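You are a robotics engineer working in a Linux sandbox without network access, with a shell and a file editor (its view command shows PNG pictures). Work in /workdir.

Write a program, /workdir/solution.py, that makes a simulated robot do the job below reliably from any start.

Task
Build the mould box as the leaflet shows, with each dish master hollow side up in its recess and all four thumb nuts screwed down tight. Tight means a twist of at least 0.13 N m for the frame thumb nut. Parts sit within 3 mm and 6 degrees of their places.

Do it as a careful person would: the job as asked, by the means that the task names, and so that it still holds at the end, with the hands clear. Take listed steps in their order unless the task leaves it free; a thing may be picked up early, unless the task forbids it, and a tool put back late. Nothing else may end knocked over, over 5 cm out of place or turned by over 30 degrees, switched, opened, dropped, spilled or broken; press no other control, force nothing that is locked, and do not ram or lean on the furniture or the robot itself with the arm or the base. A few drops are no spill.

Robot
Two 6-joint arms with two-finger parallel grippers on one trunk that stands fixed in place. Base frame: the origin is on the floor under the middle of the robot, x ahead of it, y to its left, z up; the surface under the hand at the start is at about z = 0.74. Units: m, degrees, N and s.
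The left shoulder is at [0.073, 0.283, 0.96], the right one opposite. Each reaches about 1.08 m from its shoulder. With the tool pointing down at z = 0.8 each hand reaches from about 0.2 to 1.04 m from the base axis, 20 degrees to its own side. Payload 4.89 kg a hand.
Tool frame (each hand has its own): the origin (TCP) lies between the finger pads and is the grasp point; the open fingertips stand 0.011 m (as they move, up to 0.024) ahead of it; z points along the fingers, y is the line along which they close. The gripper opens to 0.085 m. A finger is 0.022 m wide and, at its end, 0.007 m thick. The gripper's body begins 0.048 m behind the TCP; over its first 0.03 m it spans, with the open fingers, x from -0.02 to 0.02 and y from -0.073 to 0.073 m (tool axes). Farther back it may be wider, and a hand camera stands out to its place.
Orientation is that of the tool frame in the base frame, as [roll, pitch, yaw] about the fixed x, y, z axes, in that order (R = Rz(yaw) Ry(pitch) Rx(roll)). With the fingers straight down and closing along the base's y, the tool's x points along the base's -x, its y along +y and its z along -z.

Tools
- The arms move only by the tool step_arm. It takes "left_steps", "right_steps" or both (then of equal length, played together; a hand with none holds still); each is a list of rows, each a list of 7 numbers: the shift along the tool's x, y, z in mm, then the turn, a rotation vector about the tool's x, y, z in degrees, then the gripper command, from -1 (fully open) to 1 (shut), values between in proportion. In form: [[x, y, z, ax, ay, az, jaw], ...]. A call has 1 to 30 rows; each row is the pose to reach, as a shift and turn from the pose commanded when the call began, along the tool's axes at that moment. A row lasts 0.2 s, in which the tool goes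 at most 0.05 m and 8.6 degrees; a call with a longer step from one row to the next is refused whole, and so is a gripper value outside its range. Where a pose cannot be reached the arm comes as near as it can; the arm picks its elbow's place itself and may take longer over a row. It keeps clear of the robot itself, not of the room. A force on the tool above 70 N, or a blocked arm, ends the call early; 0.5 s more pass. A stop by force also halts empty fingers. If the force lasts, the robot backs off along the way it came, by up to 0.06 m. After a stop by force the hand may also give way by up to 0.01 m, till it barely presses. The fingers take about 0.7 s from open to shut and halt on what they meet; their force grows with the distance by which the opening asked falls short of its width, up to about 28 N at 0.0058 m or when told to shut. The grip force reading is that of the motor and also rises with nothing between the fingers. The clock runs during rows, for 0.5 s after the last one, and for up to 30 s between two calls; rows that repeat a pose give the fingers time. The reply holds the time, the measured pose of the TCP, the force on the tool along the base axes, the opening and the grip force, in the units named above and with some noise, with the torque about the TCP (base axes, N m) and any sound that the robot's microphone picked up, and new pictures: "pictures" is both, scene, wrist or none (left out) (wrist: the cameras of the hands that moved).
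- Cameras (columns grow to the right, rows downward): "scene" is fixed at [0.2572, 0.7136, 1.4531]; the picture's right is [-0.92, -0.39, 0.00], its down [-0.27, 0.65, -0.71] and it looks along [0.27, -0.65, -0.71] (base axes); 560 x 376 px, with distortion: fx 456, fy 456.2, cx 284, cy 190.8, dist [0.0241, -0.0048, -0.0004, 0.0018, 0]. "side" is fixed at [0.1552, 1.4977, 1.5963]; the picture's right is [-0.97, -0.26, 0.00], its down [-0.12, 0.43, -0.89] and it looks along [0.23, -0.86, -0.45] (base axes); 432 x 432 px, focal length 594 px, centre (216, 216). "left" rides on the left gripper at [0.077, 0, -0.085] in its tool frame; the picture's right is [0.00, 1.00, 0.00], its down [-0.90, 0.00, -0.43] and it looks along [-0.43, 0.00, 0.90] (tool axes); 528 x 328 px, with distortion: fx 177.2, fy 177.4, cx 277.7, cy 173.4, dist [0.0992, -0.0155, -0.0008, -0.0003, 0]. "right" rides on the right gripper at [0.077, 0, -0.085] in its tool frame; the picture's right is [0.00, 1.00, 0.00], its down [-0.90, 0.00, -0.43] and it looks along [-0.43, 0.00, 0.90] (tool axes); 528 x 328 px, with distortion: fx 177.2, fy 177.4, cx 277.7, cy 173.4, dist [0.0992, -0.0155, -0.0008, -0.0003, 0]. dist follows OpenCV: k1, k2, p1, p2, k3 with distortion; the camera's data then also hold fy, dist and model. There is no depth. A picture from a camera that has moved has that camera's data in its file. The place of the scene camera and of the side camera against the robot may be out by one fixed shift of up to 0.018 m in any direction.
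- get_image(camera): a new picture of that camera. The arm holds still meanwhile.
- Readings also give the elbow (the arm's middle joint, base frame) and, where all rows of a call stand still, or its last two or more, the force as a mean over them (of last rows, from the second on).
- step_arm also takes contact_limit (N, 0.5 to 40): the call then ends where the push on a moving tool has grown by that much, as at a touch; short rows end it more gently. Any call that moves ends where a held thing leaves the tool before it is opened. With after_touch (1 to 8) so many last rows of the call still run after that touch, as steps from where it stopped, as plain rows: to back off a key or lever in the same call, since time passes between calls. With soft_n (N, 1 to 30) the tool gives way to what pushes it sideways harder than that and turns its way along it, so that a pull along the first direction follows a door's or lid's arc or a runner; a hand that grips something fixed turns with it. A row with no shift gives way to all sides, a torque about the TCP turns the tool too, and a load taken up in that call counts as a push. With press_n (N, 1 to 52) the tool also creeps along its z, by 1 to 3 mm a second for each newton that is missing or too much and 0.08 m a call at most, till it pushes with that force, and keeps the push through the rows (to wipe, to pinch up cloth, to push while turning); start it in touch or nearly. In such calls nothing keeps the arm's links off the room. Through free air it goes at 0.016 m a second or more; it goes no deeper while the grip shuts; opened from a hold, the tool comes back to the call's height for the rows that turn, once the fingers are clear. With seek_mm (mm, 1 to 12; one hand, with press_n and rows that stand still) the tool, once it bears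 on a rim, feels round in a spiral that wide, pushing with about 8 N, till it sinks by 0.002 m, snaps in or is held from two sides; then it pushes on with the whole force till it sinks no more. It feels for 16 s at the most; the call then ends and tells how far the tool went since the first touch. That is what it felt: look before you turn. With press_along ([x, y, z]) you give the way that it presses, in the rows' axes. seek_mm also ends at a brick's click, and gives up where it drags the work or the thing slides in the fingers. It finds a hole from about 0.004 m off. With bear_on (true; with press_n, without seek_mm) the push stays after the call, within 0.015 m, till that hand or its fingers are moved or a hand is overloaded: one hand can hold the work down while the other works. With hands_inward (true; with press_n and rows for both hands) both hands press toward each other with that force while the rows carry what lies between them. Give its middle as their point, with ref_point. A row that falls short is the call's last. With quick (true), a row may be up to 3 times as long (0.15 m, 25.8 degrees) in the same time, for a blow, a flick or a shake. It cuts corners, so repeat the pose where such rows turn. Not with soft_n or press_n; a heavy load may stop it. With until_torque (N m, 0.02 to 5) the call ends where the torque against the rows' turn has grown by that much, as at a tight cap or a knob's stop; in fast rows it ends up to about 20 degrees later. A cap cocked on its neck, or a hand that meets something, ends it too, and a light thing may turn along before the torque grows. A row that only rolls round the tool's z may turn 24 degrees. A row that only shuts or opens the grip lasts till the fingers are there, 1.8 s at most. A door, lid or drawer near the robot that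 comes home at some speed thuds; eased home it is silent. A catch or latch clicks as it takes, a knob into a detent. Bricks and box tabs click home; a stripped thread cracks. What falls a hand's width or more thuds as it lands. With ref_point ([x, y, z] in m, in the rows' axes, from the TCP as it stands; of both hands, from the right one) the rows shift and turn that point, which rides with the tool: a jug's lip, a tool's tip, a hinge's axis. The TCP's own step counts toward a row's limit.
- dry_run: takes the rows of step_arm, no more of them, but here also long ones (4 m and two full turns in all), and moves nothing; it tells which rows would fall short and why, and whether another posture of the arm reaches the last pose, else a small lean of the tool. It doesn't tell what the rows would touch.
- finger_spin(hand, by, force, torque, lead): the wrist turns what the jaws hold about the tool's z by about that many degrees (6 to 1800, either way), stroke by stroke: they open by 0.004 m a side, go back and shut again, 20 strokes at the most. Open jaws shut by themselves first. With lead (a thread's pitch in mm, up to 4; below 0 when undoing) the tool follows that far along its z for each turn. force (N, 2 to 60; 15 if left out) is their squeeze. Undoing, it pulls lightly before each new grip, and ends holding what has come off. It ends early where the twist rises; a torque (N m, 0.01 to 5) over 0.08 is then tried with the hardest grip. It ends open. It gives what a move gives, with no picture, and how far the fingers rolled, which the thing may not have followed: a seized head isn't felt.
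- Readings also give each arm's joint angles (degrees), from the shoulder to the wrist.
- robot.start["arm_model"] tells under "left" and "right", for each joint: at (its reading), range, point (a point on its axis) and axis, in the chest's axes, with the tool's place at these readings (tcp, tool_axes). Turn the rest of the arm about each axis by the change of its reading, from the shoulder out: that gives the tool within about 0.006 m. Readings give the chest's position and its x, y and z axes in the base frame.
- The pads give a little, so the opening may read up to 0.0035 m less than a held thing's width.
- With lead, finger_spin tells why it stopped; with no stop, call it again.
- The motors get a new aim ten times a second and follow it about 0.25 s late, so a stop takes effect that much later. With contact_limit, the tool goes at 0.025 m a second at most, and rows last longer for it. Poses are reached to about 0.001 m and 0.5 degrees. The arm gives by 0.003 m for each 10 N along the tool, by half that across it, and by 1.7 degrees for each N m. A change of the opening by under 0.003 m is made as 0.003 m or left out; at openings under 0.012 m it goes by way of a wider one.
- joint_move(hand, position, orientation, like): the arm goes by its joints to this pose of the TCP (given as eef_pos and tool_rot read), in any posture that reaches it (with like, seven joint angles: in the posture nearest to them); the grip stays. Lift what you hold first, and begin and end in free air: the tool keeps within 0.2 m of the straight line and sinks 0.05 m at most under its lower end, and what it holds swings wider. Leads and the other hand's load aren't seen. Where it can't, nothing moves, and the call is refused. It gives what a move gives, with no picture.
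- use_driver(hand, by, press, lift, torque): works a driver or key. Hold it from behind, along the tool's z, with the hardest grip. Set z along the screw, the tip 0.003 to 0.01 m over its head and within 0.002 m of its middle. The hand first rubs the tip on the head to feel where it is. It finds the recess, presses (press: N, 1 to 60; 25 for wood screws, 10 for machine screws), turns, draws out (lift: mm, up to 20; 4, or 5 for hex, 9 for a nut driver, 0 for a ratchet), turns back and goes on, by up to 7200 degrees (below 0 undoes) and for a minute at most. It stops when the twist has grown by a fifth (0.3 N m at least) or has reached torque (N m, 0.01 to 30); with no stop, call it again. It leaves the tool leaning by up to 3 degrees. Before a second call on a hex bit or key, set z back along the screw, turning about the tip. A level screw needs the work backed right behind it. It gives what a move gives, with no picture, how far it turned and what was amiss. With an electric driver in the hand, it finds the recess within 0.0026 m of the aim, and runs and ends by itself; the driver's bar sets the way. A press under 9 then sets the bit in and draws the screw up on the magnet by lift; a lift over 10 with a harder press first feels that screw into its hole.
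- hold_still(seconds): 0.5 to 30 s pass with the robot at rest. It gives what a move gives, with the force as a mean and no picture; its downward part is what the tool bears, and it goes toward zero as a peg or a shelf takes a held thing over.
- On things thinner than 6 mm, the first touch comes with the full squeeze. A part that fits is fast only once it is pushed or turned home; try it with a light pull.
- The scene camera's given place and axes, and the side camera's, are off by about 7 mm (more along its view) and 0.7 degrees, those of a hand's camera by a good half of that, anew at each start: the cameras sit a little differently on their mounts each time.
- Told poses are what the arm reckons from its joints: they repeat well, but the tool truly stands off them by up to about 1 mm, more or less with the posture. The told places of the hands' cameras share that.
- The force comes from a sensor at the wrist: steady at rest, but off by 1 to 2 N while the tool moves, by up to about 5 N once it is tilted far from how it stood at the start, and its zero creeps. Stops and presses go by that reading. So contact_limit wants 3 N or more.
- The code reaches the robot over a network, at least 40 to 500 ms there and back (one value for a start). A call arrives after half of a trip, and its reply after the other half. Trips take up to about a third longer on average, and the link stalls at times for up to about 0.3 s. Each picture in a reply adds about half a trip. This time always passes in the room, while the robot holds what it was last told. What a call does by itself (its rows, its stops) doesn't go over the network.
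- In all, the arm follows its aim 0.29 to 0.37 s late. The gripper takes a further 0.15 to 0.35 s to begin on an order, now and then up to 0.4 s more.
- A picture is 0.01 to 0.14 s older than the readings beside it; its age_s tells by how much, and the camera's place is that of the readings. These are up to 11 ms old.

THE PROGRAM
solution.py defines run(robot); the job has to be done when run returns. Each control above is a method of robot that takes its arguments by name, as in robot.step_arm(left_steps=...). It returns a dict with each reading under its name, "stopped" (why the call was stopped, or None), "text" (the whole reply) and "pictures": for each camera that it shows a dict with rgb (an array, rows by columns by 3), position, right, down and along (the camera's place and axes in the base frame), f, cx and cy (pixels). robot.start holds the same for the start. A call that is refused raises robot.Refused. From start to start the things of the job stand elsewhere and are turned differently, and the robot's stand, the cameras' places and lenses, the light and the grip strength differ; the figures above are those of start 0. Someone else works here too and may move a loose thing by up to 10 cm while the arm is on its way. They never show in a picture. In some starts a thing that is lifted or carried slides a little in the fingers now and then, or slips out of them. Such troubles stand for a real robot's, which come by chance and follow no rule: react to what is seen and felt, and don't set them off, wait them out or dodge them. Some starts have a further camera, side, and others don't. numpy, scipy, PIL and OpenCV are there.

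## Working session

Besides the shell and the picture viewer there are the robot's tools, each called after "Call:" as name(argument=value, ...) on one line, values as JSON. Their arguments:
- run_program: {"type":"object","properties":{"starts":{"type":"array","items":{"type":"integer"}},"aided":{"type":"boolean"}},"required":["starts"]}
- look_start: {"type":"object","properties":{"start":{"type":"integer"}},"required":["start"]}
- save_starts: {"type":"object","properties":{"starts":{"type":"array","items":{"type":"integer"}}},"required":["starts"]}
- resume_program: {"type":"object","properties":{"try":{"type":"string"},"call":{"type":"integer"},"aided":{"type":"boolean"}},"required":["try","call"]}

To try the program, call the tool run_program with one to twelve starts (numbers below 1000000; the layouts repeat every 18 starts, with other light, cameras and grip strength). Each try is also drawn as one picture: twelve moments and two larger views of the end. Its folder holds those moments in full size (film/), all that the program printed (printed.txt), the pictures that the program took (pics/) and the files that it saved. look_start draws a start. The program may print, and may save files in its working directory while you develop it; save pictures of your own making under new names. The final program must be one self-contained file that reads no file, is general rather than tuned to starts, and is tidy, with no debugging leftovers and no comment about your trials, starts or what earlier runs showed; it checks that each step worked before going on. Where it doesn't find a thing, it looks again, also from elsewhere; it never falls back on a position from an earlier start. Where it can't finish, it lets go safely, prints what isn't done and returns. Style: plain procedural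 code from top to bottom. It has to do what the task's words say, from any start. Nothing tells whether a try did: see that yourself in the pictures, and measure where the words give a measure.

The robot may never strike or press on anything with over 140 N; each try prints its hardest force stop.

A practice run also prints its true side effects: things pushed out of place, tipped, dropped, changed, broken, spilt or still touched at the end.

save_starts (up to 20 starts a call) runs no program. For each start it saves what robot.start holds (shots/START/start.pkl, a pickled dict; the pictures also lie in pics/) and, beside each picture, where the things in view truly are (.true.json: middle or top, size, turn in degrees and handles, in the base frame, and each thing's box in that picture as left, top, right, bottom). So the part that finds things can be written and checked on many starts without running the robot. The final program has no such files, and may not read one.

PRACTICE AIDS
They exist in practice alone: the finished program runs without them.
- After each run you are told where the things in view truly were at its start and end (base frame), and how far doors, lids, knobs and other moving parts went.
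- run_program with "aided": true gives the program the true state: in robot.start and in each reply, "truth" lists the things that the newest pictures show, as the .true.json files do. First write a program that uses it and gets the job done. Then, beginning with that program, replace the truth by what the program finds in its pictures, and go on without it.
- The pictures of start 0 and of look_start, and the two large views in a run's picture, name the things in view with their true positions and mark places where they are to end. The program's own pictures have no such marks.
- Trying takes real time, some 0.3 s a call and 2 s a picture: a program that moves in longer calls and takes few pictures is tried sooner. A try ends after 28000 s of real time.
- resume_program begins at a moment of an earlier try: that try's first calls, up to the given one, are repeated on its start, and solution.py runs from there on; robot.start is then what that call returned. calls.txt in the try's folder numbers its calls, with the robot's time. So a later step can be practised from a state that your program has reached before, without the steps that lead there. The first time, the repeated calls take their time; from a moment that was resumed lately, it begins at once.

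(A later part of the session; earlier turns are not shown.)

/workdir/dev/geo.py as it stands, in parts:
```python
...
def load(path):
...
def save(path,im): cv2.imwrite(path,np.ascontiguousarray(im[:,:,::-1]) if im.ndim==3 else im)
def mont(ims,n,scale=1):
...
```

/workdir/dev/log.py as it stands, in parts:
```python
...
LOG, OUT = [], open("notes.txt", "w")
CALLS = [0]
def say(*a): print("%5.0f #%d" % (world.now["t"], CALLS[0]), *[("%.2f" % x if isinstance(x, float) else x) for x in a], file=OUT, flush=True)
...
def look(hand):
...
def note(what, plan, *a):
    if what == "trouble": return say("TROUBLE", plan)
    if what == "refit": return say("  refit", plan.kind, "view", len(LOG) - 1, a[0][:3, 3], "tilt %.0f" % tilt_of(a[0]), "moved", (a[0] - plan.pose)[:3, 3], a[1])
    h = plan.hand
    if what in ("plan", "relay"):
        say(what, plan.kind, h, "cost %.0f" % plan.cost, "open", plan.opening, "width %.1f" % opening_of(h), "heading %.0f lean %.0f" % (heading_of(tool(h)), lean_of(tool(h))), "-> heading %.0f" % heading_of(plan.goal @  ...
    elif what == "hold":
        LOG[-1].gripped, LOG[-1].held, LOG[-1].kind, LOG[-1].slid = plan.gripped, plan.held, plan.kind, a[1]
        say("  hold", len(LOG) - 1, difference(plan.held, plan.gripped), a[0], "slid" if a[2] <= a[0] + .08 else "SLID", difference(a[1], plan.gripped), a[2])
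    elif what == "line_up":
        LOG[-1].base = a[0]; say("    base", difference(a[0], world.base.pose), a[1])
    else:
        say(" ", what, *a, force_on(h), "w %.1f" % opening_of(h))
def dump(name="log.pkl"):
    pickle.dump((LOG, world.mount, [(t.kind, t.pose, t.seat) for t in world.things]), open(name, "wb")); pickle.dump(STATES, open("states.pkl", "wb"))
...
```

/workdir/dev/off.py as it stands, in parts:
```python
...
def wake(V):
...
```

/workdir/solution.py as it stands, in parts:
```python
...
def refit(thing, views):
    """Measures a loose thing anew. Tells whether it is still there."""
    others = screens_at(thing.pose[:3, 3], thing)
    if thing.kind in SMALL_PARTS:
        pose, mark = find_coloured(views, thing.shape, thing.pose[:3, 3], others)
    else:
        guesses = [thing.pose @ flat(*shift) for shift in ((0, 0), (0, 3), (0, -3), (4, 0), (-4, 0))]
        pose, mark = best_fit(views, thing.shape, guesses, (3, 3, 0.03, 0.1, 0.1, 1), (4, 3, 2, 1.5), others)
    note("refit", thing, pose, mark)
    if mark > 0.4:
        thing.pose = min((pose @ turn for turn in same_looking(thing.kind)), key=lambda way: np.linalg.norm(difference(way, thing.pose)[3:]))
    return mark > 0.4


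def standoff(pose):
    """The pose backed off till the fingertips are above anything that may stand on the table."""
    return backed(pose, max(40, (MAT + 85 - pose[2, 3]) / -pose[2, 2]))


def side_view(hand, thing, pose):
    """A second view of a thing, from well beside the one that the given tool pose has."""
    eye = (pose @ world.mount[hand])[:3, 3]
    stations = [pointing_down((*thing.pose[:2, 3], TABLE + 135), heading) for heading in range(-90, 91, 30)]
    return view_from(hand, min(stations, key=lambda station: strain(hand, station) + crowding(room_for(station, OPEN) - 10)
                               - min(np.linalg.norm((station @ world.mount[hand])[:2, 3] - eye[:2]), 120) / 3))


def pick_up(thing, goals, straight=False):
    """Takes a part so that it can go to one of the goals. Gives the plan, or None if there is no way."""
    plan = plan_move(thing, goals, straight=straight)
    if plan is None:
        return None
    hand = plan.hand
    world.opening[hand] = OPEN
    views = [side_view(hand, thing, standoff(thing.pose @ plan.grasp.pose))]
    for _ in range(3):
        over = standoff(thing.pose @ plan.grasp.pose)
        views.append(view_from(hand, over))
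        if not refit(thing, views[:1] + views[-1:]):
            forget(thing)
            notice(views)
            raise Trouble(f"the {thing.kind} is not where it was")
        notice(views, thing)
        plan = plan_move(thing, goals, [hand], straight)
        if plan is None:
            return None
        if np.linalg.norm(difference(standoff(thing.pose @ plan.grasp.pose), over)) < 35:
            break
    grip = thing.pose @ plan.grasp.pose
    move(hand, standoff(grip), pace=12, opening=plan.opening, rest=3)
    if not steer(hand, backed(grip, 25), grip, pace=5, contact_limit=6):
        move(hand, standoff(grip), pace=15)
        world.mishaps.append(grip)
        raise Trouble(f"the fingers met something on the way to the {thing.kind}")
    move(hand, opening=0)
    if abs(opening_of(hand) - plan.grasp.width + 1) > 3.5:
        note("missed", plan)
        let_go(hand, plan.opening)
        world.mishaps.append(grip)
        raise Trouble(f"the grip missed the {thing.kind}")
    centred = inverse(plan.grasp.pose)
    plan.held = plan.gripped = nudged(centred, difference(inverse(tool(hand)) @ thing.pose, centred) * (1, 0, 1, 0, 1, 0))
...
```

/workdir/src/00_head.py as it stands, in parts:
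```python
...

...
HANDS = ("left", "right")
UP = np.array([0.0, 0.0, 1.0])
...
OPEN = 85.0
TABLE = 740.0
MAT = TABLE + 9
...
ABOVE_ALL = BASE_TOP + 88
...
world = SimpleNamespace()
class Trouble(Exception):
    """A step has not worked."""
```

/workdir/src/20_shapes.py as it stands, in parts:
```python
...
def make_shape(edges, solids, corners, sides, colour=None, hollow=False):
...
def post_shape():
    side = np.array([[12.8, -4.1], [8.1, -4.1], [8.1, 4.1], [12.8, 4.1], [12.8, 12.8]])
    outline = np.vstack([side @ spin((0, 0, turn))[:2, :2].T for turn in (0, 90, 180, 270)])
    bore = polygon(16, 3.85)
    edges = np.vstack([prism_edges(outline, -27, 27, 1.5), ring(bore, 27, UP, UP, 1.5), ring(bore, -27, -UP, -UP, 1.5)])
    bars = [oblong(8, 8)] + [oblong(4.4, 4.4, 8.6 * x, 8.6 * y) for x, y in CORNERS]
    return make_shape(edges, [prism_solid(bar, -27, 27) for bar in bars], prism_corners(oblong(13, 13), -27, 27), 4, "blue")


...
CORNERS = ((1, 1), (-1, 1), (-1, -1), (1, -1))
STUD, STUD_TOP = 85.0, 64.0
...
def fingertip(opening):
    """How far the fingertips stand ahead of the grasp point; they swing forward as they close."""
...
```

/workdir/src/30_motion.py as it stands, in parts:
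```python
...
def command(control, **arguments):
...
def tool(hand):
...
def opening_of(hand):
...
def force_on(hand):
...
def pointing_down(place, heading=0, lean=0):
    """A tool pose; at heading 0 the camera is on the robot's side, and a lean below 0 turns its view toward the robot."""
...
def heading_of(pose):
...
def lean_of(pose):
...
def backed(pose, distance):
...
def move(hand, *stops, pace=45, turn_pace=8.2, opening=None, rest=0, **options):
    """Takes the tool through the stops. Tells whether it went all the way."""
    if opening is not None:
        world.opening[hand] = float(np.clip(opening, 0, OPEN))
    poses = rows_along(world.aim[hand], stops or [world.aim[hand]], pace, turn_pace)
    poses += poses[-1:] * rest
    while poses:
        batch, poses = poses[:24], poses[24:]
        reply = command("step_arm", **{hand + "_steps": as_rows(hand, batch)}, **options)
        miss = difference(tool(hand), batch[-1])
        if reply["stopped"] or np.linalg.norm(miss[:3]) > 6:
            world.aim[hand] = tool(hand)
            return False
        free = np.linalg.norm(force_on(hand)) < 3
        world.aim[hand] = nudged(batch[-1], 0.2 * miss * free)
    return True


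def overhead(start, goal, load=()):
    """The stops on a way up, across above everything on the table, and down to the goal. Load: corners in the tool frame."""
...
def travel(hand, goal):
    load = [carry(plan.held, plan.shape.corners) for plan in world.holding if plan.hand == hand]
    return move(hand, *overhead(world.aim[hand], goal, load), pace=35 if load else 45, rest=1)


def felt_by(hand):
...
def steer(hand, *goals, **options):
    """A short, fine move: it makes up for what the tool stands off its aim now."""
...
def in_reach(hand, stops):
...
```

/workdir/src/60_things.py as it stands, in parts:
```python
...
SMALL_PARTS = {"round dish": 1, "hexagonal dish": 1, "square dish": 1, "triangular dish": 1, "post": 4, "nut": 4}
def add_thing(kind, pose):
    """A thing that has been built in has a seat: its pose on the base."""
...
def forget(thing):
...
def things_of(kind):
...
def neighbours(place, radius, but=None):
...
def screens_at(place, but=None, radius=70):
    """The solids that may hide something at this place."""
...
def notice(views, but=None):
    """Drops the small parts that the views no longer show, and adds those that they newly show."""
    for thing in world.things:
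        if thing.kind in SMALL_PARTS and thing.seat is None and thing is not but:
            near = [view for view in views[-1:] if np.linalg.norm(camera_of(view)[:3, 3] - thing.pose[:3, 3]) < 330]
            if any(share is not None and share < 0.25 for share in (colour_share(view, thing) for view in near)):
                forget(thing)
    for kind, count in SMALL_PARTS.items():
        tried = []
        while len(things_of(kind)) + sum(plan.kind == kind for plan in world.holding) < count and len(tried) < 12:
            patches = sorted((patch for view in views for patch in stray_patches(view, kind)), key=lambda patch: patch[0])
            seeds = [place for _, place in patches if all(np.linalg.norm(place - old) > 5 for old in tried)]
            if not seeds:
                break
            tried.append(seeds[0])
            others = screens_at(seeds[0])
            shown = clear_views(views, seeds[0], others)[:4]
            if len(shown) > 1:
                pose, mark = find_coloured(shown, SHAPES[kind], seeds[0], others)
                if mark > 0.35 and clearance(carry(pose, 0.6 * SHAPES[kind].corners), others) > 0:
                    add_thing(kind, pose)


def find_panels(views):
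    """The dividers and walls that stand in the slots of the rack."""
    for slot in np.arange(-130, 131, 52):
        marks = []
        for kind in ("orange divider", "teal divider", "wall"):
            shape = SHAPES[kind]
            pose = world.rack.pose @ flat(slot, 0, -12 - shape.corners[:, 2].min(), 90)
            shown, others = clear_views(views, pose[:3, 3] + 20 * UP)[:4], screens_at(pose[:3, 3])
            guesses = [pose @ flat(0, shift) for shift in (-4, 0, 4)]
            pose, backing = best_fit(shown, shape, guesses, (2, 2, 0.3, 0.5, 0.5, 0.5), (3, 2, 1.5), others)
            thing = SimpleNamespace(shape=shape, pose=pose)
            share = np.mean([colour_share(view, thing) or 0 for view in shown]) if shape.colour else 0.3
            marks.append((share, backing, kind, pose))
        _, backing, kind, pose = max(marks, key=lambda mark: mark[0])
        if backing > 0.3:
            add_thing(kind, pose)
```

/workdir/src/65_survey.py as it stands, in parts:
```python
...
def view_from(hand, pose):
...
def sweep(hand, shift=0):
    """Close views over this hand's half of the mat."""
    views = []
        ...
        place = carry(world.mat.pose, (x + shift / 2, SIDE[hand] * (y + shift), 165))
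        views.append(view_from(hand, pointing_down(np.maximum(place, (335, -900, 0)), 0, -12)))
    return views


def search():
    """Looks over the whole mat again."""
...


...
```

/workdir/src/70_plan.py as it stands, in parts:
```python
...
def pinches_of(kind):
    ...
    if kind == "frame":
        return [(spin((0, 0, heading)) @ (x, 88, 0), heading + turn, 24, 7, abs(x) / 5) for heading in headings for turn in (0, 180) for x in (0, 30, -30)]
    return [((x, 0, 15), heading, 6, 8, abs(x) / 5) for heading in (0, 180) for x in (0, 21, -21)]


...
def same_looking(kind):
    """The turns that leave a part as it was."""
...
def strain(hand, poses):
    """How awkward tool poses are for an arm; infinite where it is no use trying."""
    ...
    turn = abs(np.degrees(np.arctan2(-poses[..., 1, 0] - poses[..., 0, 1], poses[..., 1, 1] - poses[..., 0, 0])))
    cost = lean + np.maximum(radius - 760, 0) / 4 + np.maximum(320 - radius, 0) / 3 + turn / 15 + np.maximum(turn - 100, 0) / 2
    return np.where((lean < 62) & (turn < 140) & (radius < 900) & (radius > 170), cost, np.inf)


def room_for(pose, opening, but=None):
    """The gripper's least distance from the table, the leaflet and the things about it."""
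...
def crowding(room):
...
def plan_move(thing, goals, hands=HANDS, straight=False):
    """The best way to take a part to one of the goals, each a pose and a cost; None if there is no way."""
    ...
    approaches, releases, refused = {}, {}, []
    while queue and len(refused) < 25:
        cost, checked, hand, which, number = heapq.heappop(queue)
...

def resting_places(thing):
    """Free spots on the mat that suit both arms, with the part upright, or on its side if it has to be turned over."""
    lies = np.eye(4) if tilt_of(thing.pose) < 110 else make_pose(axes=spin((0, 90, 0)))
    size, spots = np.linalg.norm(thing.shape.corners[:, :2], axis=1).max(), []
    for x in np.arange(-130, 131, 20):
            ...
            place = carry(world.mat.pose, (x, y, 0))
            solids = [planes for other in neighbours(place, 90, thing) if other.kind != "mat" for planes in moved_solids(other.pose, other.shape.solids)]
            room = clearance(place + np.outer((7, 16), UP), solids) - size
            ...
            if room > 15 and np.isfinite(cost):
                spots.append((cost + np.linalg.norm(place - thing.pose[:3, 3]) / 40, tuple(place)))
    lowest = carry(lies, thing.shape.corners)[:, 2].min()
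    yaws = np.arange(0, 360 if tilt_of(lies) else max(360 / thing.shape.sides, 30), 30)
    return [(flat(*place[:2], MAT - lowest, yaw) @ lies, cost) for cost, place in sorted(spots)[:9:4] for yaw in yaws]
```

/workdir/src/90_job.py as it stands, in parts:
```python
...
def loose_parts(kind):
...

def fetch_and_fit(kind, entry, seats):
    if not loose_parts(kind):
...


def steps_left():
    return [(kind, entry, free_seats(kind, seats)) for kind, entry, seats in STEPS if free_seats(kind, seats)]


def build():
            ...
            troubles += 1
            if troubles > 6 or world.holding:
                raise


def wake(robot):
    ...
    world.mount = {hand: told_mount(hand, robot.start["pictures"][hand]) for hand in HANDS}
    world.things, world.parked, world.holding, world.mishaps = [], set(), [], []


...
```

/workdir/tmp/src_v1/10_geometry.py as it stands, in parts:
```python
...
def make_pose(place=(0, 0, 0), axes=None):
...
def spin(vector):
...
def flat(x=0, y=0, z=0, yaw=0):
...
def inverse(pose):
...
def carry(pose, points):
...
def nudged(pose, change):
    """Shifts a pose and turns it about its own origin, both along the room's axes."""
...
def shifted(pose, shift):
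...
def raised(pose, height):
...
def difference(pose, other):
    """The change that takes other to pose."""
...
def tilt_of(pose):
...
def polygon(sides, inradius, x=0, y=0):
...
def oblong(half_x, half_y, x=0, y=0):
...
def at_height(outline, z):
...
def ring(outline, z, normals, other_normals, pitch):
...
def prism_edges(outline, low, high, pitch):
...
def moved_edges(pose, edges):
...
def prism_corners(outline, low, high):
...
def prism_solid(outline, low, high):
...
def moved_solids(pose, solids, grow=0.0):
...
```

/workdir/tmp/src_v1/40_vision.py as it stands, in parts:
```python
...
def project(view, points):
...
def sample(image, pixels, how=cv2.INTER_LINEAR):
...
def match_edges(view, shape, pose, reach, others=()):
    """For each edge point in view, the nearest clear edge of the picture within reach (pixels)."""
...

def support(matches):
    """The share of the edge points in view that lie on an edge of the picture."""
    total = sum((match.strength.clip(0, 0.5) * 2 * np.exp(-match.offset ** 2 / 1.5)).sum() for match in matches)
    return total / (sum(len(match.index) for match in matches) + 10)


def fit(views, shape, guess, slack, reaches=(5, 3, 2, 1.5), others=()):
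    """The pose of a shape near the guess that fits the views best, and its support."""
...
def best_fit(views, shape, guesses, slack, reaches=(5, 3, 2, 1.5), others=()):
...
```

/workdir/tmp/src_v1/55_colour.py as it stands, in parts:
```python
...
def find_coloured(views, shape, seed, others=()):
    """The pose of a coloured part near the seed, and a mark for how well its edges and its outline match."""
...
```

View /workdir/tmp/a.png

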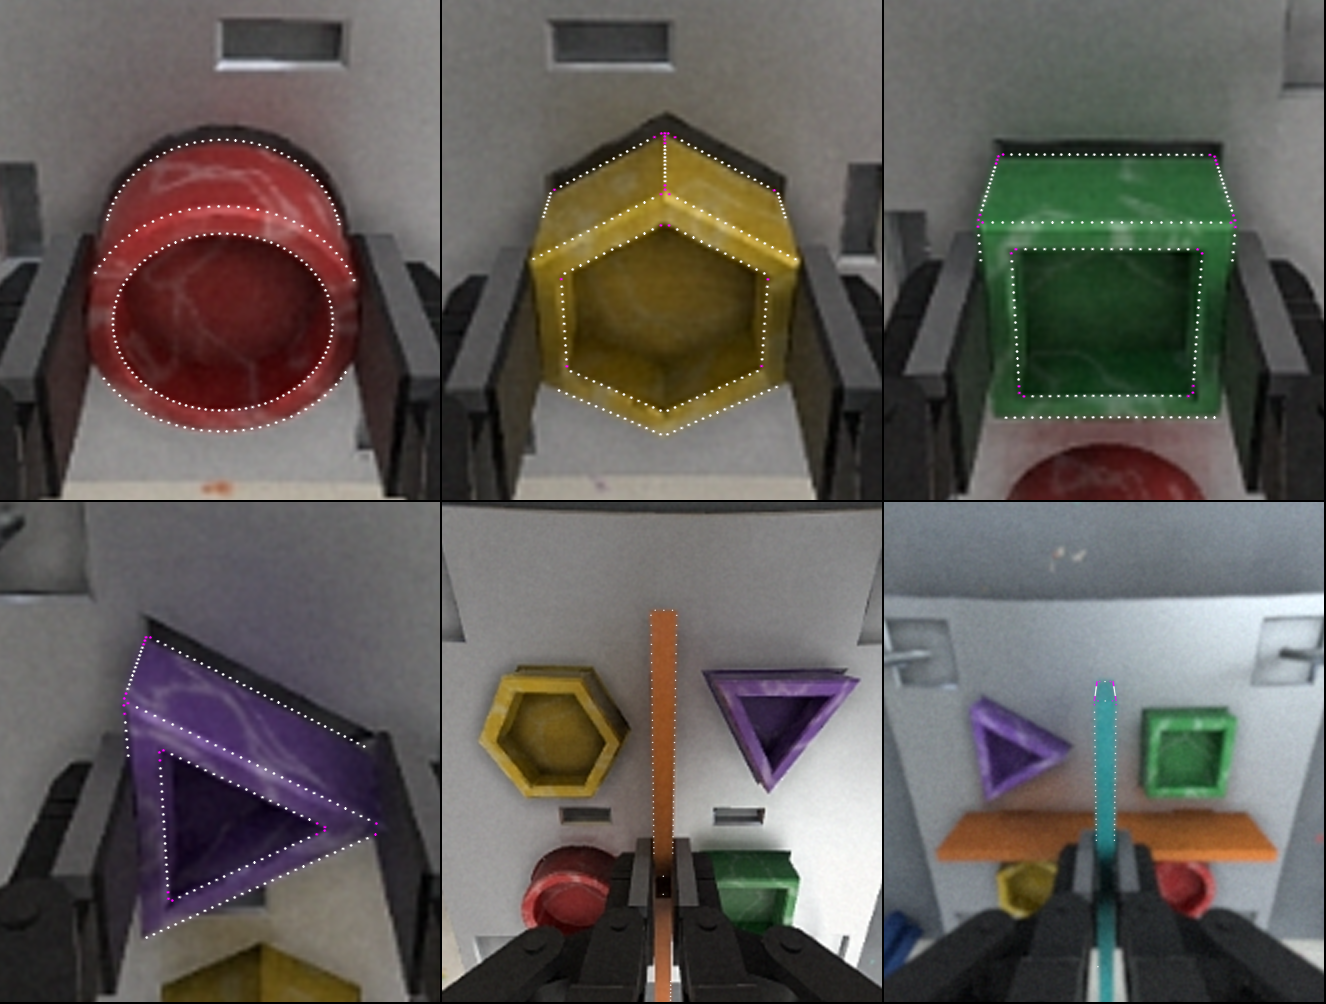

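```bash
cd /workdir && python3 - <<'E'
def sub(f,a,b):
    s=open(f).read(); assert a in s,(f,a); open(f,'w').write(s.replace(a,b,1))
sub('src/20_shapes.py','[[12.8, -4.1], [8.1, -4.1], [8.1, 4.1], [12.8, 4.1], [12.8, 12.8]]','[[12.85, -3.4], [8.1, -3.4], [8.1, 3.4], [12.85, 3.4], [12.85, 12.85]]')
sub('src/20_shapes.py','''    bore = polygon(16, 3.85)
    edges = np.vstack([prism_edges(outline, -27, 27, 1.5)''','''    bore = polygon(16, 3.3)
    edges = np.vstack([prism_edges(outline, -26.8, 26.8, 1.5)''')
sub('src/20_shapes.py','oblong(4.4, 4.4, 8.6 * x, 8.6 * y)','oblong(4.7, 4.7, 8.15 * x, 8.15 * y)')
sub('src/20_shapes.py','prism_solid(bar, -27, 27)','prism_solid(bar, -26.8, 26.8)')
E
cat > tmp/b.py <<'E'
exec(open('dev/off.py').read())
def dish(sides,r,o,i,t,b):
    outline = polygon(sides, r)
    edges = np.vstack([prism_edges(polygon(sides, r - o), -b, t, 1.5), ring(polygon(sides, r - i), t, UP, UP, 1.5)])
    return make_shape(edges, [prism_solid(polygon(sides,r-o), -b, t)], prism_corners(outline[::1 + sides // 24], -12, 12), sides, None, True)
R={'round dish':(48,23),'hexagonal dish':(6,22),'square dish':(4,20),'triangular dish':(3,14)}
data=[]
for run in ('012_start0','012_start3','012_start17'):
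    V,M,TH=pickle.load(open(f'runs/{run}/log.pkl','rb')); last=None
    for i,v in enumerate(V):
        k=getattr(v,'kind',None)
        if k in R and last!=k and not (run[-1]=='0' and i==44): data.append((M,wake([v])[0]))
        last=k
print(len(data)); world.doubt={h:2.0 for h in HANDS}
for par in [(.15,5,12,12),(.15,5.4,12,12),(.15,5.7,12,12),(.3,5.4,12,12),(0,5.4,12,12),(.15,5.4,11.6,12),(.15,5.4,12,11.6),(.15,5.4,11.7,11.7)]:
    out=[]
    for M,v in data:
        sh=dish(*R[v.kind],*par); world.mount=M; g=v.gripped; ins=[SimpleNamespace(**{**vars(v),'tool':np.eye(4)})]
        P,b=fit(ins,sh,g,(1.5,.4,.05,.05,.05,.2),(4,3,2,1.5))
        L,bl=fit(ins,sh,P,(3,.4,3,.2,6,.3),(3,2,1.5))
        out.append(np.r_[b,bl,difference(P,g)[0],difference(L,P)[[0,2,4]]])
    print(par,np.round(np.mean(out,0),2).tolist(),np.round(np.std(out,0),2).tolist()[2:])
E
python3 tmp/b.py
```

```text
12
(0.15, 5, 12, 12) [0.8, 0.85, 0.01, -0.6, 0.62, -1.06] [0.47, 0.64, 0.82, 0.44]
(0.15, 5.4, 12, 12) [0.77, 0.82, 0.05, -0.32, 0.17, -1.41] [0.53, 0.71, 0.81, 0.59]
(0.15, 5.7, 12, 12) [0.7, 0.77, 0.05, -0.39, 0.28, -1.54] [0.57, 0.68, 0.66, 1.37]
(0.3, 5.4, 12, 12) [0.76, 0.82, -0.05, 0.05, -0.19, -0.73] [0.59, 0.76, 0.74, 1.14]
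(0, 5.4, 12, 12) [0.76, 0.81, 0.06, -0.77, 0.73, -1.48] [0.49, 0.69, 0.83, 0.44]
(0.15, 5.4, 11.6, 12) [0.77, 0.83, -0.21, 0.11, -0.33, -1.21] [0.5, 0.67, 0.75, 0.53]
(0.15, 5.4, 12, 11.6) [0.78, 0.83, 0.06, -0.16, 0.02, -1.19] [0.53, 0.67, 0.77, 0.55]
(0.15, 5.4, 11.7, 11.7) [0.78, 0.83, -0.13, 0.12, -0.33, -1.1] [0.51, 0.64, 0.73, 0.48]
```

```bash
cd /workdir && cat > tmp/b.py <<'E'
exec(open('dev/off.py').read())
V,world.mount,TH=pickle.load(open('runs/009_start4/log.pkl','rb')); world.doubt={h:2.0 for h in HANDS}
rack=[p for k,p,s in TH if k=='rack'][0]
ims=[]
for i in (89,90):
    v=wake([V[i]])[0]
    x,y=np.meshgrid(np.arange(-160,160,.5),np.arange(-110,110,.5)); P=carry(rack,np.dstack([x,y,np.full(x.shape,0.)]))
    ims.append(np.uint8(sample(v.rgb,project(v,P))))
save('tmp/a.png',mont(ims,2))
E
python3 tmp/b.py; tail -2 runs/012_start3/calls.txt; tail -2 runs/012_start3/notes.txt | cut -c1-100
```

```text
473 625.6 s get_image
474 630.4 s step_arm
  626 #473     base [ 1.3 -0.7  0.   0.   0.   0.2] 0.79
  626 #473 TROUBLE the post does not go in
```

View /workdir/tmp/a.png

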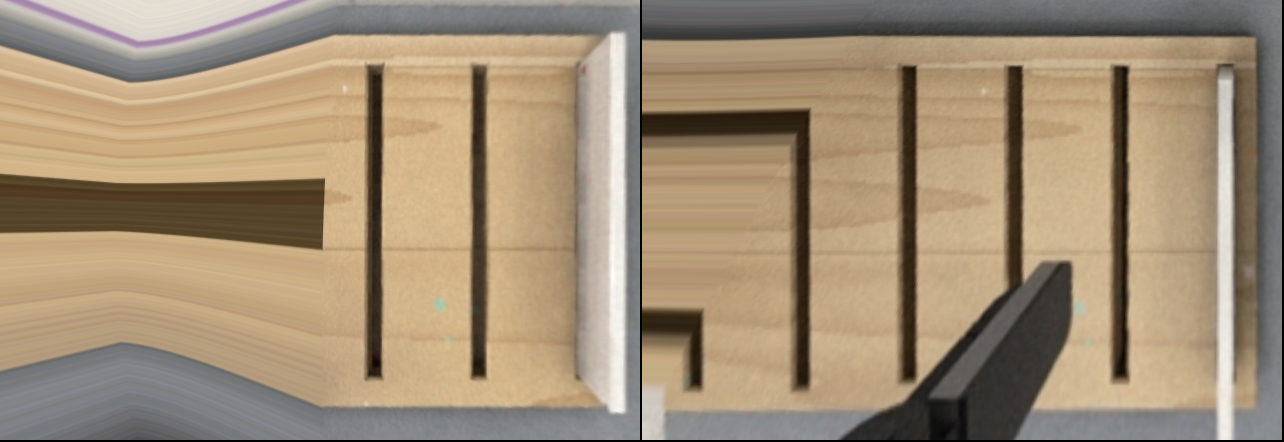

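```bash
cd /workdir && cat > src/80_handle.py <<'E'


# ---------------------------------------------------------------- picking up and setting down

PANELS = ("orange divider", "teal divider", "wall")
FIRM, LOOSE = (1.5, 0.4, 0.05, 0.05, 0.05, 0.2), (3, 0.4, 3, 0.2, 6, 0.3)


def refit(thing, views):
    """Measures a loose thing anew. Tells whether it is still there."""
    others = screens_at(thing.pose[:3, 3], thing)
    if thing.kind in SMALL_PARTS:
        pose, mark = find_coloured(views, thing.shape, thing.pose[:3, 3], others)
    else:
        guesses = [thing.pose @ flat(*shift) for shift in ((0, 0), (0, 3), (0, -3), (4, 0), (-4, 0))]
        pose, mark = best_fit(views, thing.shape, guesses, (3, 3, 0.03, 0.02, 0.02, 1), (4, 3, 2, 1.5), others)
    note("refit", thing, pose, mark)
    if mark > 0.4:
        thing.pose = min((pose @ turn for turn in same_looking(thing.kind)), key=lambda way: np.linalg.norm(difference(way, thing.pose)[3:]))
    return mark > 0.4


def standoff(pose):
    """The pose backed off till the fingertips are above anything that may stand on the table."""
    return backed(pose, max(40, (MAT + 85 - pose[2, 3]) / -pose[2, 2]))


def side_view(hand, thing, pose):
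    """A second view of a thing, from well beside the one that the given tool pose has."""
    eye, place = (pose @ world.mount[hand])[:3, 3], (max(thing.pose[0, 3], NEAREST), thing.pose[1, 3], ABOVE_ALL + 25)
    stations = [pointing_down(place, heading) for heading in range(-90, 91, 30)]
    return view_from(hand, min(stations, key=lambda station: strain(hand, station) + crowding(room_for(station, OPEN) - 10)
                               - min(np.linalg.norm((station @ world.mount[hand])[:2, 3] - eye[:2]), 120) / 3))


def pick_up(thing, goals, straight=False):
    """Takes a part so that it can go to one of the goals. Gives the plan, or None if there is no way."""
    plan = plan_move(thing, goals, straight=straight)
    if plan is None:
        return None
    hand = plan.hand
    world.opening[hand] = OPEN
    views = [side_view(hand, thing, standoff(thing.pose @ plan.grasp.pose))]
    for _ in range(3):
        over = standoff(thing.pose @ plan.grasp.pose)
        views.append(view_from(hand, over))
        if not refit(thing, views[:1] + views[-1:]):
            forget(thing)
            look_about(hand, thing.pose[:3, 3])
            raise Trouble(f"the {thing.kind} is not where it was")
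        notice(views, thing)
        plan = plan_move(thing, goals, [hand], straight)
        if plan is None:
            return None
        if np.linalg.norm(difference(standoff(thing.pose @ plan.grasp.pose), over)) < 35:
            break
    grip = thing.pose @ plan.grasp.pose
    move(hand, standoff(grip), pace=12, opening=plan.opening, rest=3)
    if not steer(hand, backed(grip, 25), grip, pace=5, contact_limit=6):
        move(hand, standoff(grip), pace=15)
        world.mishaps.append(grip)
        raise Trouble(f"the fingers met something on the way to the {thing.kind}")
    plan.kind, plan.shape, plan.source = thing.kind, thing.shape, thing.pose
    close_on(plan, thing.pose)
    forget(thing)
    move(hand, raised(world.aim[hand], 20), pace=7)
    return plan


def view_in_hand(hand):
    """The hand's view, and the same in the tool's own frame."""
    view = look(hand)
    return view, SimpleNamespace(**{**vars(view), "tool": np.eye(4)})


def agreement(view, shape, pose):
    """Like support, but the edges across the picture count as much as those along it."""
    match = match_edges(view, shape, pose, 2)
    return np.mean([(hits(match) * share).sum() / (share.sum() + 1) for share in (match.across ** 2).T])


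def close_on(plan, pose, shifts=(0,)):
    """Grips the part that has this pose, and notes how it looks in the fingers."""
    hand, centred = plan.hand, inverse(plan.grasp.pose)
    move(hand, opening=0)
    if abs(opening_of(hand) - plan.grasp.width + 0.5) > 3:
        note("missed", plan)
        world.mishaps.append(world.aim[hand])
        let_go(hand, plan.opening)
        raise Trouble(f"the grip missed the {plan.kind}")
    guess = nudged(centred, difference(inverse(tool(hand)) @ pose, centred) * (1, 0, 1, 0, 1, 0))
    inside = view_in_hand(hand)[1]
    fits = [fit([inside], plan.shape, shifted(guess, (shift, 0, 0)), FIRM, (3, 2, 1.5))[0] for shift in shifts]
    plan.held = plan.gripped = max(fits, key=lambda held: agreement(inside, plan.shape, held))
    plan.seeming, plan.slid = fit([inside], plan.shape, plan.held, LOOSE, (2, 1.5))[0], False
    note("gripped", plan, guess, agreement(inside, plan.shape, plan.held))
    world.holding[hand] = plan


def let_go(hand, opening):
    world.holding.pop(hand, None)
    move(hand, opening=opening)
    move(hand, backed(world.aim[hand], 30), pace=8)
    move(hand, standoff(world.aim[hand]), pace=20, rest=1)


def measure_hold(plan):
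    """Finds how the part sits in the fingers: as it was gripped, unless it now looks otherwise. Gives the view."""
    view, inside = view_in_hand(plan.hand)
    slides = [make_pose((x, 0, z), spin((0, turn, 0))) @ plan.seeming for x in (0, -4, 4) for z in (0, 5, 10) for turn in (0, -7, 7)]
    fits = [fit([inside], plan.shape, guess, LOOSE, (4, 3, 2, 1.5))[0] for guess in slides]
    marks = [agreement(inside, plan.shape, pose) for pose in fits]
    seeming = fits[np.argmax(marks)]
    change, gain = difference(seeming, plan.seeming), max(marks) - agreement(inside, plan.shape, plan.seeming)
    slid = gain > 0.12 and np.linalg.norm(change[[0, 2, 4]]) > 2
    if slid:
        plan.gripped, plan.seeming, plan.slid = nudged(plan.gripped, change), seeming, True
    plan.held = fit([inside], plan.shape, plan.gripped, FIRM, (2, 1.5))[0]
    note("hold", plan, slid, change, gain, max(marks))
    return view


def lower_to_touch(plan, place):
    travel(plan.hand, raised(place, 30))
    steer(plan.hand, raised(place, -12), pace=4, contact_limit=3)


def set_down(plan, goal):
    travel(plan.hand, raised(goal @ inverse(plan.held), 30))
    measure_hold(plan)
    lower_to_touch(plan, goal @ inverse(plan.held))
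    add_thing(plan.kind, raised(tool(plan.hand) @ plan.held, goal[2, 3] - (tool(plan.hand) @ plan.held)[2, 3]))
    let_go(plan.hand, plan.grasp.width + 10)


def put_aside(plan):
    """Sets a small part down on a free spot, and any other where it came from."""
    hand, goals = plan.hand, []
    if plan.kind in SMALL_PARTS:
        now = tool(hand) @ plan.held
        goals = [(goal @ turn, cost) for goal, cost in resting_places(plan.shape, now) for turn in same_looking(plan.kind)]
        goals = sorted((cost + strain(hand, goal @ inverse(plan.held)), number, goal) for number, (goal, cost) in enumerate(goals))
    fitting = (goal for _, _, goal in goals[:40] if room_for(goal @ inverse(plan.held), plan.grasp.width + 10) > 1
               and in_reach(hand, overhead(world.aim[hand], goal @ inverse(plan.held))))
    set_down(plan, next(fitting, plan.source))


def grip_afresh(plan):
    """Stands a panel on the rack's top between the loosened fingers, so that it comes level, and grips it again."""
    slot = carry(inverse(world.rack.pose), plan.source[:3, 3])[0]
    stand = shifted(plan.source, 12 * UP - 16 * np.sign(slot) * world.rack.pose[:3, 0])
    place = stand @ plan.grasp.pose
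    lower_to_touch(plan, place)
    del world.holding[plan.hand]
    move(plan.hand, opening=13)
    steer(plan.hand, place, pace=3, contact_limit=6)
    close_on(plan, stand, range(-10, 11, 2))
    move(plan.hand, raised(world.aim[plan.hand], 20), pace=7)
E
cat > src/85_build.py <<'E'


# ---------------------------------------------------------------- building in

SEARCH = at_height(np.r_[[[0, 0]], polygon(6, 1.2)], 0)
TIGHT = 0.2


def built_shape():
    """The base together with what has been built onto it."""
    parts = [(np.eye(4), world.base.shape)] + [(thing.seat, thing.shape) for thing in world.things if thing.seat is not None]
    return make_shape(np.vstack([moved_edges(seat, shape.edges) for seat, shape in parts]),
                      [planes for seat, shape in parts for planes in moved_solids(seat, shape.solids)], world.base.shape.corners, 1)


def measure_base(views, others=()):
    """The base's pose as these views show it."""
    loose = [planes for thing in neighbours(world.base.pose[:3, 3], 50) if thing.seat is None and thing.kind in SMALL_PARTS
             for planes in moved_solids(thing.pose, thing.shape.solids)]
    base, backing = fit(views, built_shape(), world.base.pose, (2, 2, 0.1, 0.03, 0.03, 0.3), (4, 3, 2, 1.5), loose + list(others))
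    note("base", base, backing)
    if backing < 0.4:
        raise Trouble("the base is not where it was")
    return base


def line_up(plan, seat):
    """Looks at the part and the base together. Gives the tool pose that puts the part on its seat."""
    view = measure_hold(plan)
    if plan.slid and plan.kind in PANELS:
        raise Trouble(f"the {plan.kind} has slid in the fingers")
    return measure_base([view], moved_solids(view.tool @ plan.held, plan.shape.solids, 1.5)) @ seat @ inverse(plan.held)


def hover_over(plan, seat, entry):
    """Brings the part to just above the height at which it enters. Gives the tool pose that puts it on its seat."""
    travel(plan.hand, raised(world.base.pose @ seat @ inverse(plan.held), entry + 25))
    if not steer(plan.hand, raised(line_up(plan, seat), entry + 4), pace=5, rest=1, contact_limit=5):
        raise Trouble(f"the {plan.kind} meets something above its place")
    return line_up(plan, seat)


def slide_home(plan, goal):
    """Lowers the part, giving way to whatever pushes it sideways. Gives how far above its seat it stays."""
    hand, free = plan.hand, felt_by(plan.hand)
    for _ in range(7):
        steer(hand, raised(goal, -3), pace=3, contact_limit=5)
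        move(hand, raised(world.aim[hand], -2.5))
        push = felt_by(hand) - free
        left, sideways = tool(hand)[2, 3] - goal[2, 3], np.linalg.norm(push[:2])
        note("insert", plan, left, push)
        shift = np.r_[push[:2] / max(5, sideways), 0] * (sideways > 1.2)
        goal = shifted(goal, shift)
        move(hand, shifted(world.aim[hand], shift + UP * np.clip(push[2] / 3.3, 0, 2.5)))
        if left < 1.8 or (push[2] > 3.5 and sideways < 1.2):
            break
    return left


def record_seated(plan, seat):
    """Looks at the part that has just been let go, and books it as built in if it sits on its seat."""
    thing = add_thing(plan.kind, world.base.pose @ seat)
    move(plan.hand, opening=OPEN)
    views = [look(plan.hand)]
    views.append(side_view(plan.hand, thing, world.aim[plan.hand]))
    base = measure_base(views, moved_solids(thing.pose, plan.shape.solids, 1.5))
    guesses = [raised(base @ seat, height) for height in (0, 4, 8)]
    pose, backing = best_fit(views, plan.shape, guesses, (2, 2, 2, 2, 2, 3), (4, 3, 2, 1.5), screens_at(thing.pose[:3, 3], thing))
    off = difference(inverse(base) @ pose, seat)
    note("placed", plan, off, backing)
    if backing < 0.55 or np.linalg.norm(off[:3]) > 2.5 or np.linalg.norm(off[3:5]) > 4:
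        thing.pose = pose
        raise Trouble(f"the {plan.kind} does not sit as it should")
    thing.seat = nudged(seat, off * (1, 1, 0, 0, 0, 1))


def build_in(plan, seat, entry):
    hand = plan.hand
    goal = hover_over(plan, seat, entry)
    for shift in SEARCH:
        steer(hand, raised(shifted(goal, shift), entry + 3), pace=8)
        left = slide_home(plan, shifted(goal, shift))
        if left < max(1.8, entry - 25):
            let_go(hand, plan.grasp.width + 8)
            return record_seated(plan, seat)
        move(hand, raised(world.aim[hand], max(entry - left, 0) + 4), pace=8, rest=1)
        goal = line_up(plan, seat)
    raise Trouble(f"the {plan.kind} does not go in")


def start_thread(plan, seat, entry):
    """Sets the nut on its stud and turns it till a light pull shows that the thread has taken. Gives its seated pose."""
    hand = plan.hand
    goal = hover_over(plan, seat, entry)
    for shift in SEARCH:
        free, goal = felt_by(hand), shifted(goal, shift)
        steer(hand, raised(goal, entry + 2), raised(goal, -1), pace=2, contact_limit=3)
        note("touch", plan, tool(hand)[2, 3] - goal[2, 3])
        start, nut = raised(world.aim[hand], -1), goal @ plan.held
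        stud = make_pose(nut[:3, 3], world.base.pose[:3, :3])
        move(hand, *(stud @ flat(0, 0, -turn / 360, -turn) @ inverse(stud) @ start for turn in range(0, 89, 8)))
        note("turned", plan, tool(hand)[2, 3] - goal[2, 3])
        move(hand, raised(world.aim[hand], 3))
        pull = free[2] - felt_by(hand)[2]
        note("pull", plan, pull, tool(hand)[2, 3] - goal[2, 3])
        if pull > 1.8:
            move(hand, raised(world.aim[hand], -pull / 3))
            return stud
        move(hand, raised(world.aim[hand], 4), raised(goal, entry + 4), rest=1)
        goal = line_up(plan, seat)
    raise Trouble("the nut does not take its thread")


def spin_down(hand, nut):
    """Turns a nut, stroke by stroke, with the camera on the robot's side. Gives the angle till it was tight, else 0."""
    tilt = spin(np.degrees(np.cross(UP, world.base.pose[:3, 2])))
    start, turned = backed(make_pose(nut[:3, 3], tilt @ pointing_down((0, 0, 0), 75)[:3, :3]), fingertip(22) - 2.5), 0
    move(hand, raised(world.aim[hand], 14), pace=8)
    move(hand, raised(start, 20))
    for _ in range(20):
        move(hand, start, pace=6, turn_pace=23)
        reply = command("finger_spin", hand=hand, by=150, force=15, torque=TIGHT, lead=1.0)
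        world.aim[hand], world.opening[hand] = tool(hand), opening_of(hand)
        turned += reply["fingers rolled"]
        if reply["stopped"]:
            note("spun", SimpleNamespace(hand=hand), turned, difference(tool(hand), start)[:3])
            return turned if "twist" in reply["stopped"] else 0
    return 0


def screw_on(plan, seat, entry):
    nut = start_thread(plan, seat, entry)
    del world.holding[plan.hand]
    move(plan.hand, opening=38)
    turned = spin_down(plan.hand, nut)
    let_go(plan.hand, 36)
    record_seated(plan, seat)
    if turned < 1000:
        raise Trouble("the nut does not run down")
E
python3 - <<'E'
def sub(f,a,b):
    s=open(f).read(); assert a in s,(f,a); open(f,'w').write(s.replace(a,b,1))
sub('src/00_head.py','LEVEL =','NEAREST = 340.0\nLEVEL =')
sub('src/40_vision.py','''def support(matches):
    """The share of the edge points in view that lie on an edge of the picture."""
    total = sum((match.strength.clip(0, 0.5) * 2 * np.exp(-match.offset ** 2 / 1.5)).sum() for match in matches)
    return total / (''','''def hits(match):
    return match.strength.clip(0, 0.5) * 2 * np.exp(-match.offset ** 2 / 1.5)


def support(matches):
    """The share of the edge points in view that lie on an edge of the picture."""
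    return sum(hits(match).sum() for match in matches) / (''')
sub('src/30_motion.py','''        if reply["stopped"] or np.linalg.norm(miss[:3]) > 6:
            world.aim[hand] = tool(hand)
            return False
        free = np.linalg.norm(force_on(hand)) < 3
        world.aim[hand] = nudged(batch[-1], 0.2 * miss * free)
    return True
''','''        short = reply["stopped"] or np.linalg.norm(miss[:3]) > 6
        world.aim[hand] = tool(hand) if short else nudged(batch[-1], 0.2 * miss * (np.linalg.norm(force_on(hand)) < 3))
        if hand in world.holding and opening_of(hand) < world.holding[hand].grasp.width - 4:
            world.lost_at = tool(hand)[:3, 3]
            raise Trouble(f"the {world.holding.pop(hand).kind} has slipped out of the fingers")
        if short:
            return False
    return True
''')
sub('src/30_motion.py','for plan in world.holding if plan.hand == hand]','for holder, plan in world.holding.items() if holder == hand]')
sub('src/60_things.py','for plan in world.holding)','for plan in world.holding.values())')
sub('src/65_survey.py','(335, -900, 0)','(NEAREST, -900, 0)')
sub('src/65_survey.py','def search():','''def look_about(hand, place):
    """Looks from three sides at what lies about a place."""
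    world.opening[hand], middle = OPEN, np.array([max(place[0], NEAREST), place[1], TABLE + 190])
    notice([view_from(hand, pointing_down(middle + (0, -heading / 2, 0), heading, -10)) for heading in (-60, 0, 60)])


def search():''')
sub('src/70_plan.py','''np.maximum(320 - radius, 0) / 3 + turn / 15 + np.maximum(turn - 100, 0) / 2
    return np.where((lean < 62) & (turn < 140) & (radius < 900) & (radius > 170), cost, np.inf)''','''np.maximum(320 - radius, 0) / 4 + turn / 15 + np.maximum(turn - 100, 0) / 2
    cost += np.clip(260 - wrist[..., 0], 0, 30) * abs(poses[..., 0, 1])
    return np.where((lean < 62) & (turn < 140) & (radius < 900) & (radius > 258), cost, np.inf)''')
sub('src/70_plan.py','''def resting_places(thing):
    """Free spots on the mat that suit both arms, with the part upright, or on its side if it has to be turned over."""
    lies = np.eye(4) if tilt_of(thing.pose) < 110 else make_pose(axes=spin((0, 90, 0)))
    size, spots = np.linalg.norm(thing.shape.corners[:, :2], axis=1).max(), []''','''def resting_places(shape, pose):
    """Free spots on the mat that suit both arms, with the part upright, or on its side if it has to be turned over."""
    lies = make_pose(axes=spin((0, 90 * (shape.hollow and tilt_of(pose) > 110), 0)))
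    size, spots = np.linalg.norm(shape.corners[:, :2], axis=1).max(), []''')
sub('src/70_plan.py','neighbours(place, 90, thing) if','neighbours(place, 90) if')
sub('src/70_plan.py','np.linalg.norm(place - thing.pose[:3, 3]) / 40','np.linalg.norm(place - pose[:3, 3]) / 40')
sub('src/70_plan.py','''carry(lies, thing.shape.corners)[:, 2].min()
    yaws = np.arange(0, 360 if tilt_of(lies) else max(360 / thing.shape.sides, 30), 30)''','''carry(lies, shape.corners)[:, 2].min()
    yaws = np.arange(0, 360 if tilt_of(lies) else max(360 / shape.sides, 30), 30)''')
sub('src/70_plan.py','len(refused) < 25','len(refused) < 40')
sub('src/70_plan.py','heading + turn, 24, 7, abs(x) / 5)','heading + turn, 24, 11, abs(x) / 5)')
s=open('src/90_job.py').read()
a=s.index('def fetch_and_fit'); b=s.index('def steps_left')
s=s[:a]+'''def fit_in(plan, entry):
    """Builds the held part in. A panel that will not go is gripped afresh; anything else is put aside to be taken anew."""
    seat = inverse(world.base.pose) @ plan.goal
    for tries_left in (3, 2, 1, 0):
        try:
            return (screw_on if plan.kind == "nut" else build_in)(plan, seat, entry)
        except Trouble as trouble:
            note("trouble", trouble)
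            if not (world.holding and plan.kind in PANELS and tries_left):
                raise
        grip_afresh(plan)


def fetch_and_fit(kind, entry, seats):
    if not loose_parts(kind):
        search()
    if not loose_parts(kind):
        raise Trouble(f"no {kind} is found")
    thing = min(loose_parts(kind), key=lambda thing: thing.pose[0, 3] / 100 + tilt_of(thing.pose))
    plan = None if tilt_of(thing.pose) > 30 else pick_up(thing, [(world.base.pose @ seat, 0) for seat in seats], kind == "nut")
    if plan:
        note("plan", plan)
        fit_in(plan, entry)
    else:
        plan = pick_up(thing, resting_places(thing.shape, thing.pose))
        if not plan:
            raise Trouble(f"the {kind} cannot be gripped where it lies")
        note("relay", plan)
        set_down(plan, plan.goal)


def tidy_up():
    """After a mishap: frees the hands, and looks for what has fallen."""
    for plan in list(world.holding.values()):
        try:
            put_aside(plan)
        except Trouble as trouble:
            note("trouble", trouble)
    if world.lost_at is not None:
        place, world.lost_at = world.lost_at, None
        look_about(min(HANDS, key=lambda hand: strain(hand, pointing_down(np.maximum(place, (NEAREST, -900, 0))))), place)


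'''+s[b:]
s=s.replace('''            if troubles > 6 or world.holding:
                raise
''','''            tidy_up()
            if troubles > 6:
                raise
''').replace('''world.things, world.parked, world.holding, world.mishaps = [], set(), [], []''','''world.things, world.parked, world.holding, world.mishaps, world.lost_at = [], set(), {}, [], None''')
open('src/90_job.py','w').write(s)
s=open('dev/log.py').read()
a=s.index('    h = plan.hand'); b=s.index('    else:\n        say(" ", what')
s=s[:a]+'''    if what == "base":
        LOG[-1].base = plan; return say("    base", difference(plan, world.base.pose), a[0])
    h = plan.hand
    if what in ("plan", "relay"):
        say(what, plan.kind, h, "cost %.0f" % plan.cost, "open", plan.opening, "width %.1f" % opening_of(h), "heading %.0f lean %.0f" % (heading_of(tool(h)), lean_of(tool(h))), "-> heading %.0f" % heading_of(plan.goal @ plan.grasp.pose), plan.goal[:3, 3])
    elif what == "gripped":
        LOG[-1].gripped, LOG[-1].held, LOG[-1].kind, LOG[-1].seeming = a[0], plan.held, plan.kind, plan.seeming
        say("  gripped", len(LOG) - 1, difference(plan.held, a[0])[:3], "seeming", difference(plan.seeming, plan.held)[[0, 2, 4]], a[1])
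    elif what == "hold":
        LOG[-1].gripped, LOG[-1].held, LOG[-1].kind, LOG[-1].seeming = plan.gripped, plan.held, plan.kind, plan.seeming
        say("  hold", len(LOG) - 1, difference(plan.held, plan.gripped)[:3], "SLID" if a[0] else "best", a[1][[0, 2, 4]], "gain", a[2], a[3])
'''+s[b:]
open('dev/log.py','w').write(s)
E
cat > dev/mkstate.py <<'E'
# usage: mkstate.py RUN [call]  -> tmp/state.py : survey() is replaced by restoring that moment
import sys,pickle,base64,os
import numpy as np
if len(sys.argv)>2:
    M,TH,parked,aim,op=pickle.load(open(sys.argv[1]+'/states.pkl','rb'))[int(sys.argv[2])]
else:
    L,M,TH=pickle.load(open(sys.argv[1]+'/log.pkl','rb')); parked=set()
s=base64.b64encode(pickle.dumps(({h:m.tolist() for h,m in M.items()},[(k,p.tolist(),None if s is None else s.tolist()) for k,p,s in TH],parked))).decode()
open('/workdir/tmp/state.py','w').write(f'''
def wake(robot):
    world.robot, world.now = robot, dict(robot.start)
    world.aim={{h:tool(h) for h in HANDS}}; world.opening={{h:min(OPEN,opening_of(h)) for h in HANDS}}; world.doubt=dict.fromkeys(HANDS,2.0)
    world.things, world.parked, world.holding, world.mishaps, world.lost_at = [], set(), {{}}, [], None
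    CALLS[0]={sys.argv[2] if len(sys.argv)>2 else 0}
def survey():
    import base64
    M,TH,world.parked=pickle.loads(base64.b64decode("{s}"))
    world.mount={{h:np.array(m) for h,m in M.items()}}
    for k,p,s in TH:
        t=add_thing(k,np.array(p)); t.seat=None if s is None else np.array(s)
        if k in("base","mat","rack"): setattr(world,k,t)
    if not things_of("block"):
        for x,y in CORNERS: add_thing("block", world.mat.pose @ flat(60+STUD*x,270+STUD*y,12))
''')
E
python3 dev/mkstate.py runs/009_start4 && dev/build.sh dev/log.py tmp/state.py
```

```text
(no output)
```

Call:
resume_program(try="009_start4", call=440, aided=true)

```text
start 4: the program ran to its end; ended at 1544 s after 260 calls; force stops 0; side effects: none; picture: runs/014_start4/film.png
truly, at the start (base frame, m): mould box base middle [0.617, 0.016, 0.792], turned -92.0 degrees; round dish master middle [0.458, 0.301, 0.761], turned -92.0 degrees; hexagonal dish master middle [0.425, 0.129, 0.761], turned -26.0 degrees; square dish master middle [0.427, 0.386, 0.761], turned -162.0 degrees; triangular dish master middle [0.423, 0.211, 0.761], turned 78.0 degrees; orange divider middle [0.427, -0.264, 0.773], turned -92.0 degrees; teal divider middle [0.479, -0.265, 0.773], turned -92.0 degrees; grooved corner post middle [0.447, 0.066, 0.776], turned -92.0 degrees; grooved corner post middle [0.636, -0.146, 0.776], turned -67.0 degrees; grooved corner post middle [0.397, 0.021, 0.776], turned -129.0 degrees; grooved corner post middle [0.439, -0.059, 0.776], turned -14.0 degrees; wall panel middle [0.531, -0.266, 0.775], turned -92.0 degrees; wall panel middle [0.583, -0.268, 0.775], turned -92.0 degrees; wall panel middle [0.635, -0.269, 0.775], turned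 -92.0 degrees; wall panel middle [0.687, -0.271, 0.775], turned -92.0 degrees; top frame middle [0.633, 0.286, 0.765], turned -92.0 degrees
truly, at the end (base frame, m): mould box base middle [0.617, 0.017, 0.792], turned -92.0 degrees; round dish master middle [0.658, 0.056, 0.778], turned -100.0 degrees; hexagonal dish master middle [0.655, -0.024, 0.778], turned 28.0 degrees; square dish master middle [0.578, 0.058, 0.778], turned 178.0 degrees; triangular dish master middle [0.567, -0.032, 0.778], turned 28.0 degrees; orange divider middle [0.617, 0.017, 0.788], turned -91.0 degrees; teal divider middle [0.617, 0.017, 0.788], turned 178.0 degrees; grooved corner post middle [0.529, -0.065, 0.794], turned -91.0 degrees; grooved corner post middle [0.704, 0.099, 0.794], turned -91.0 degrees; grooved corner post middle [0.699, -0.071, 0.794], turned -92.0 degrees; grooved corner post middle [0.534, 0.105, 0.794], turned -1.0 degrees; wall panel middle [0.614, -0.068, 0.796], turned 178.0 degrees; wall panel middle [0.619, 0.102, 0.796], turned 178.0 degrees; wall panel middle [0.532, 0.019, 0.796], turned -92.0 degrees; wall panel middle [0.702, 0.014, 0.796], turned -92.0 degrees; top frame middle [0.616, 0.017, 0.825], turned -91.0 degrees
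The mould box is built.
```

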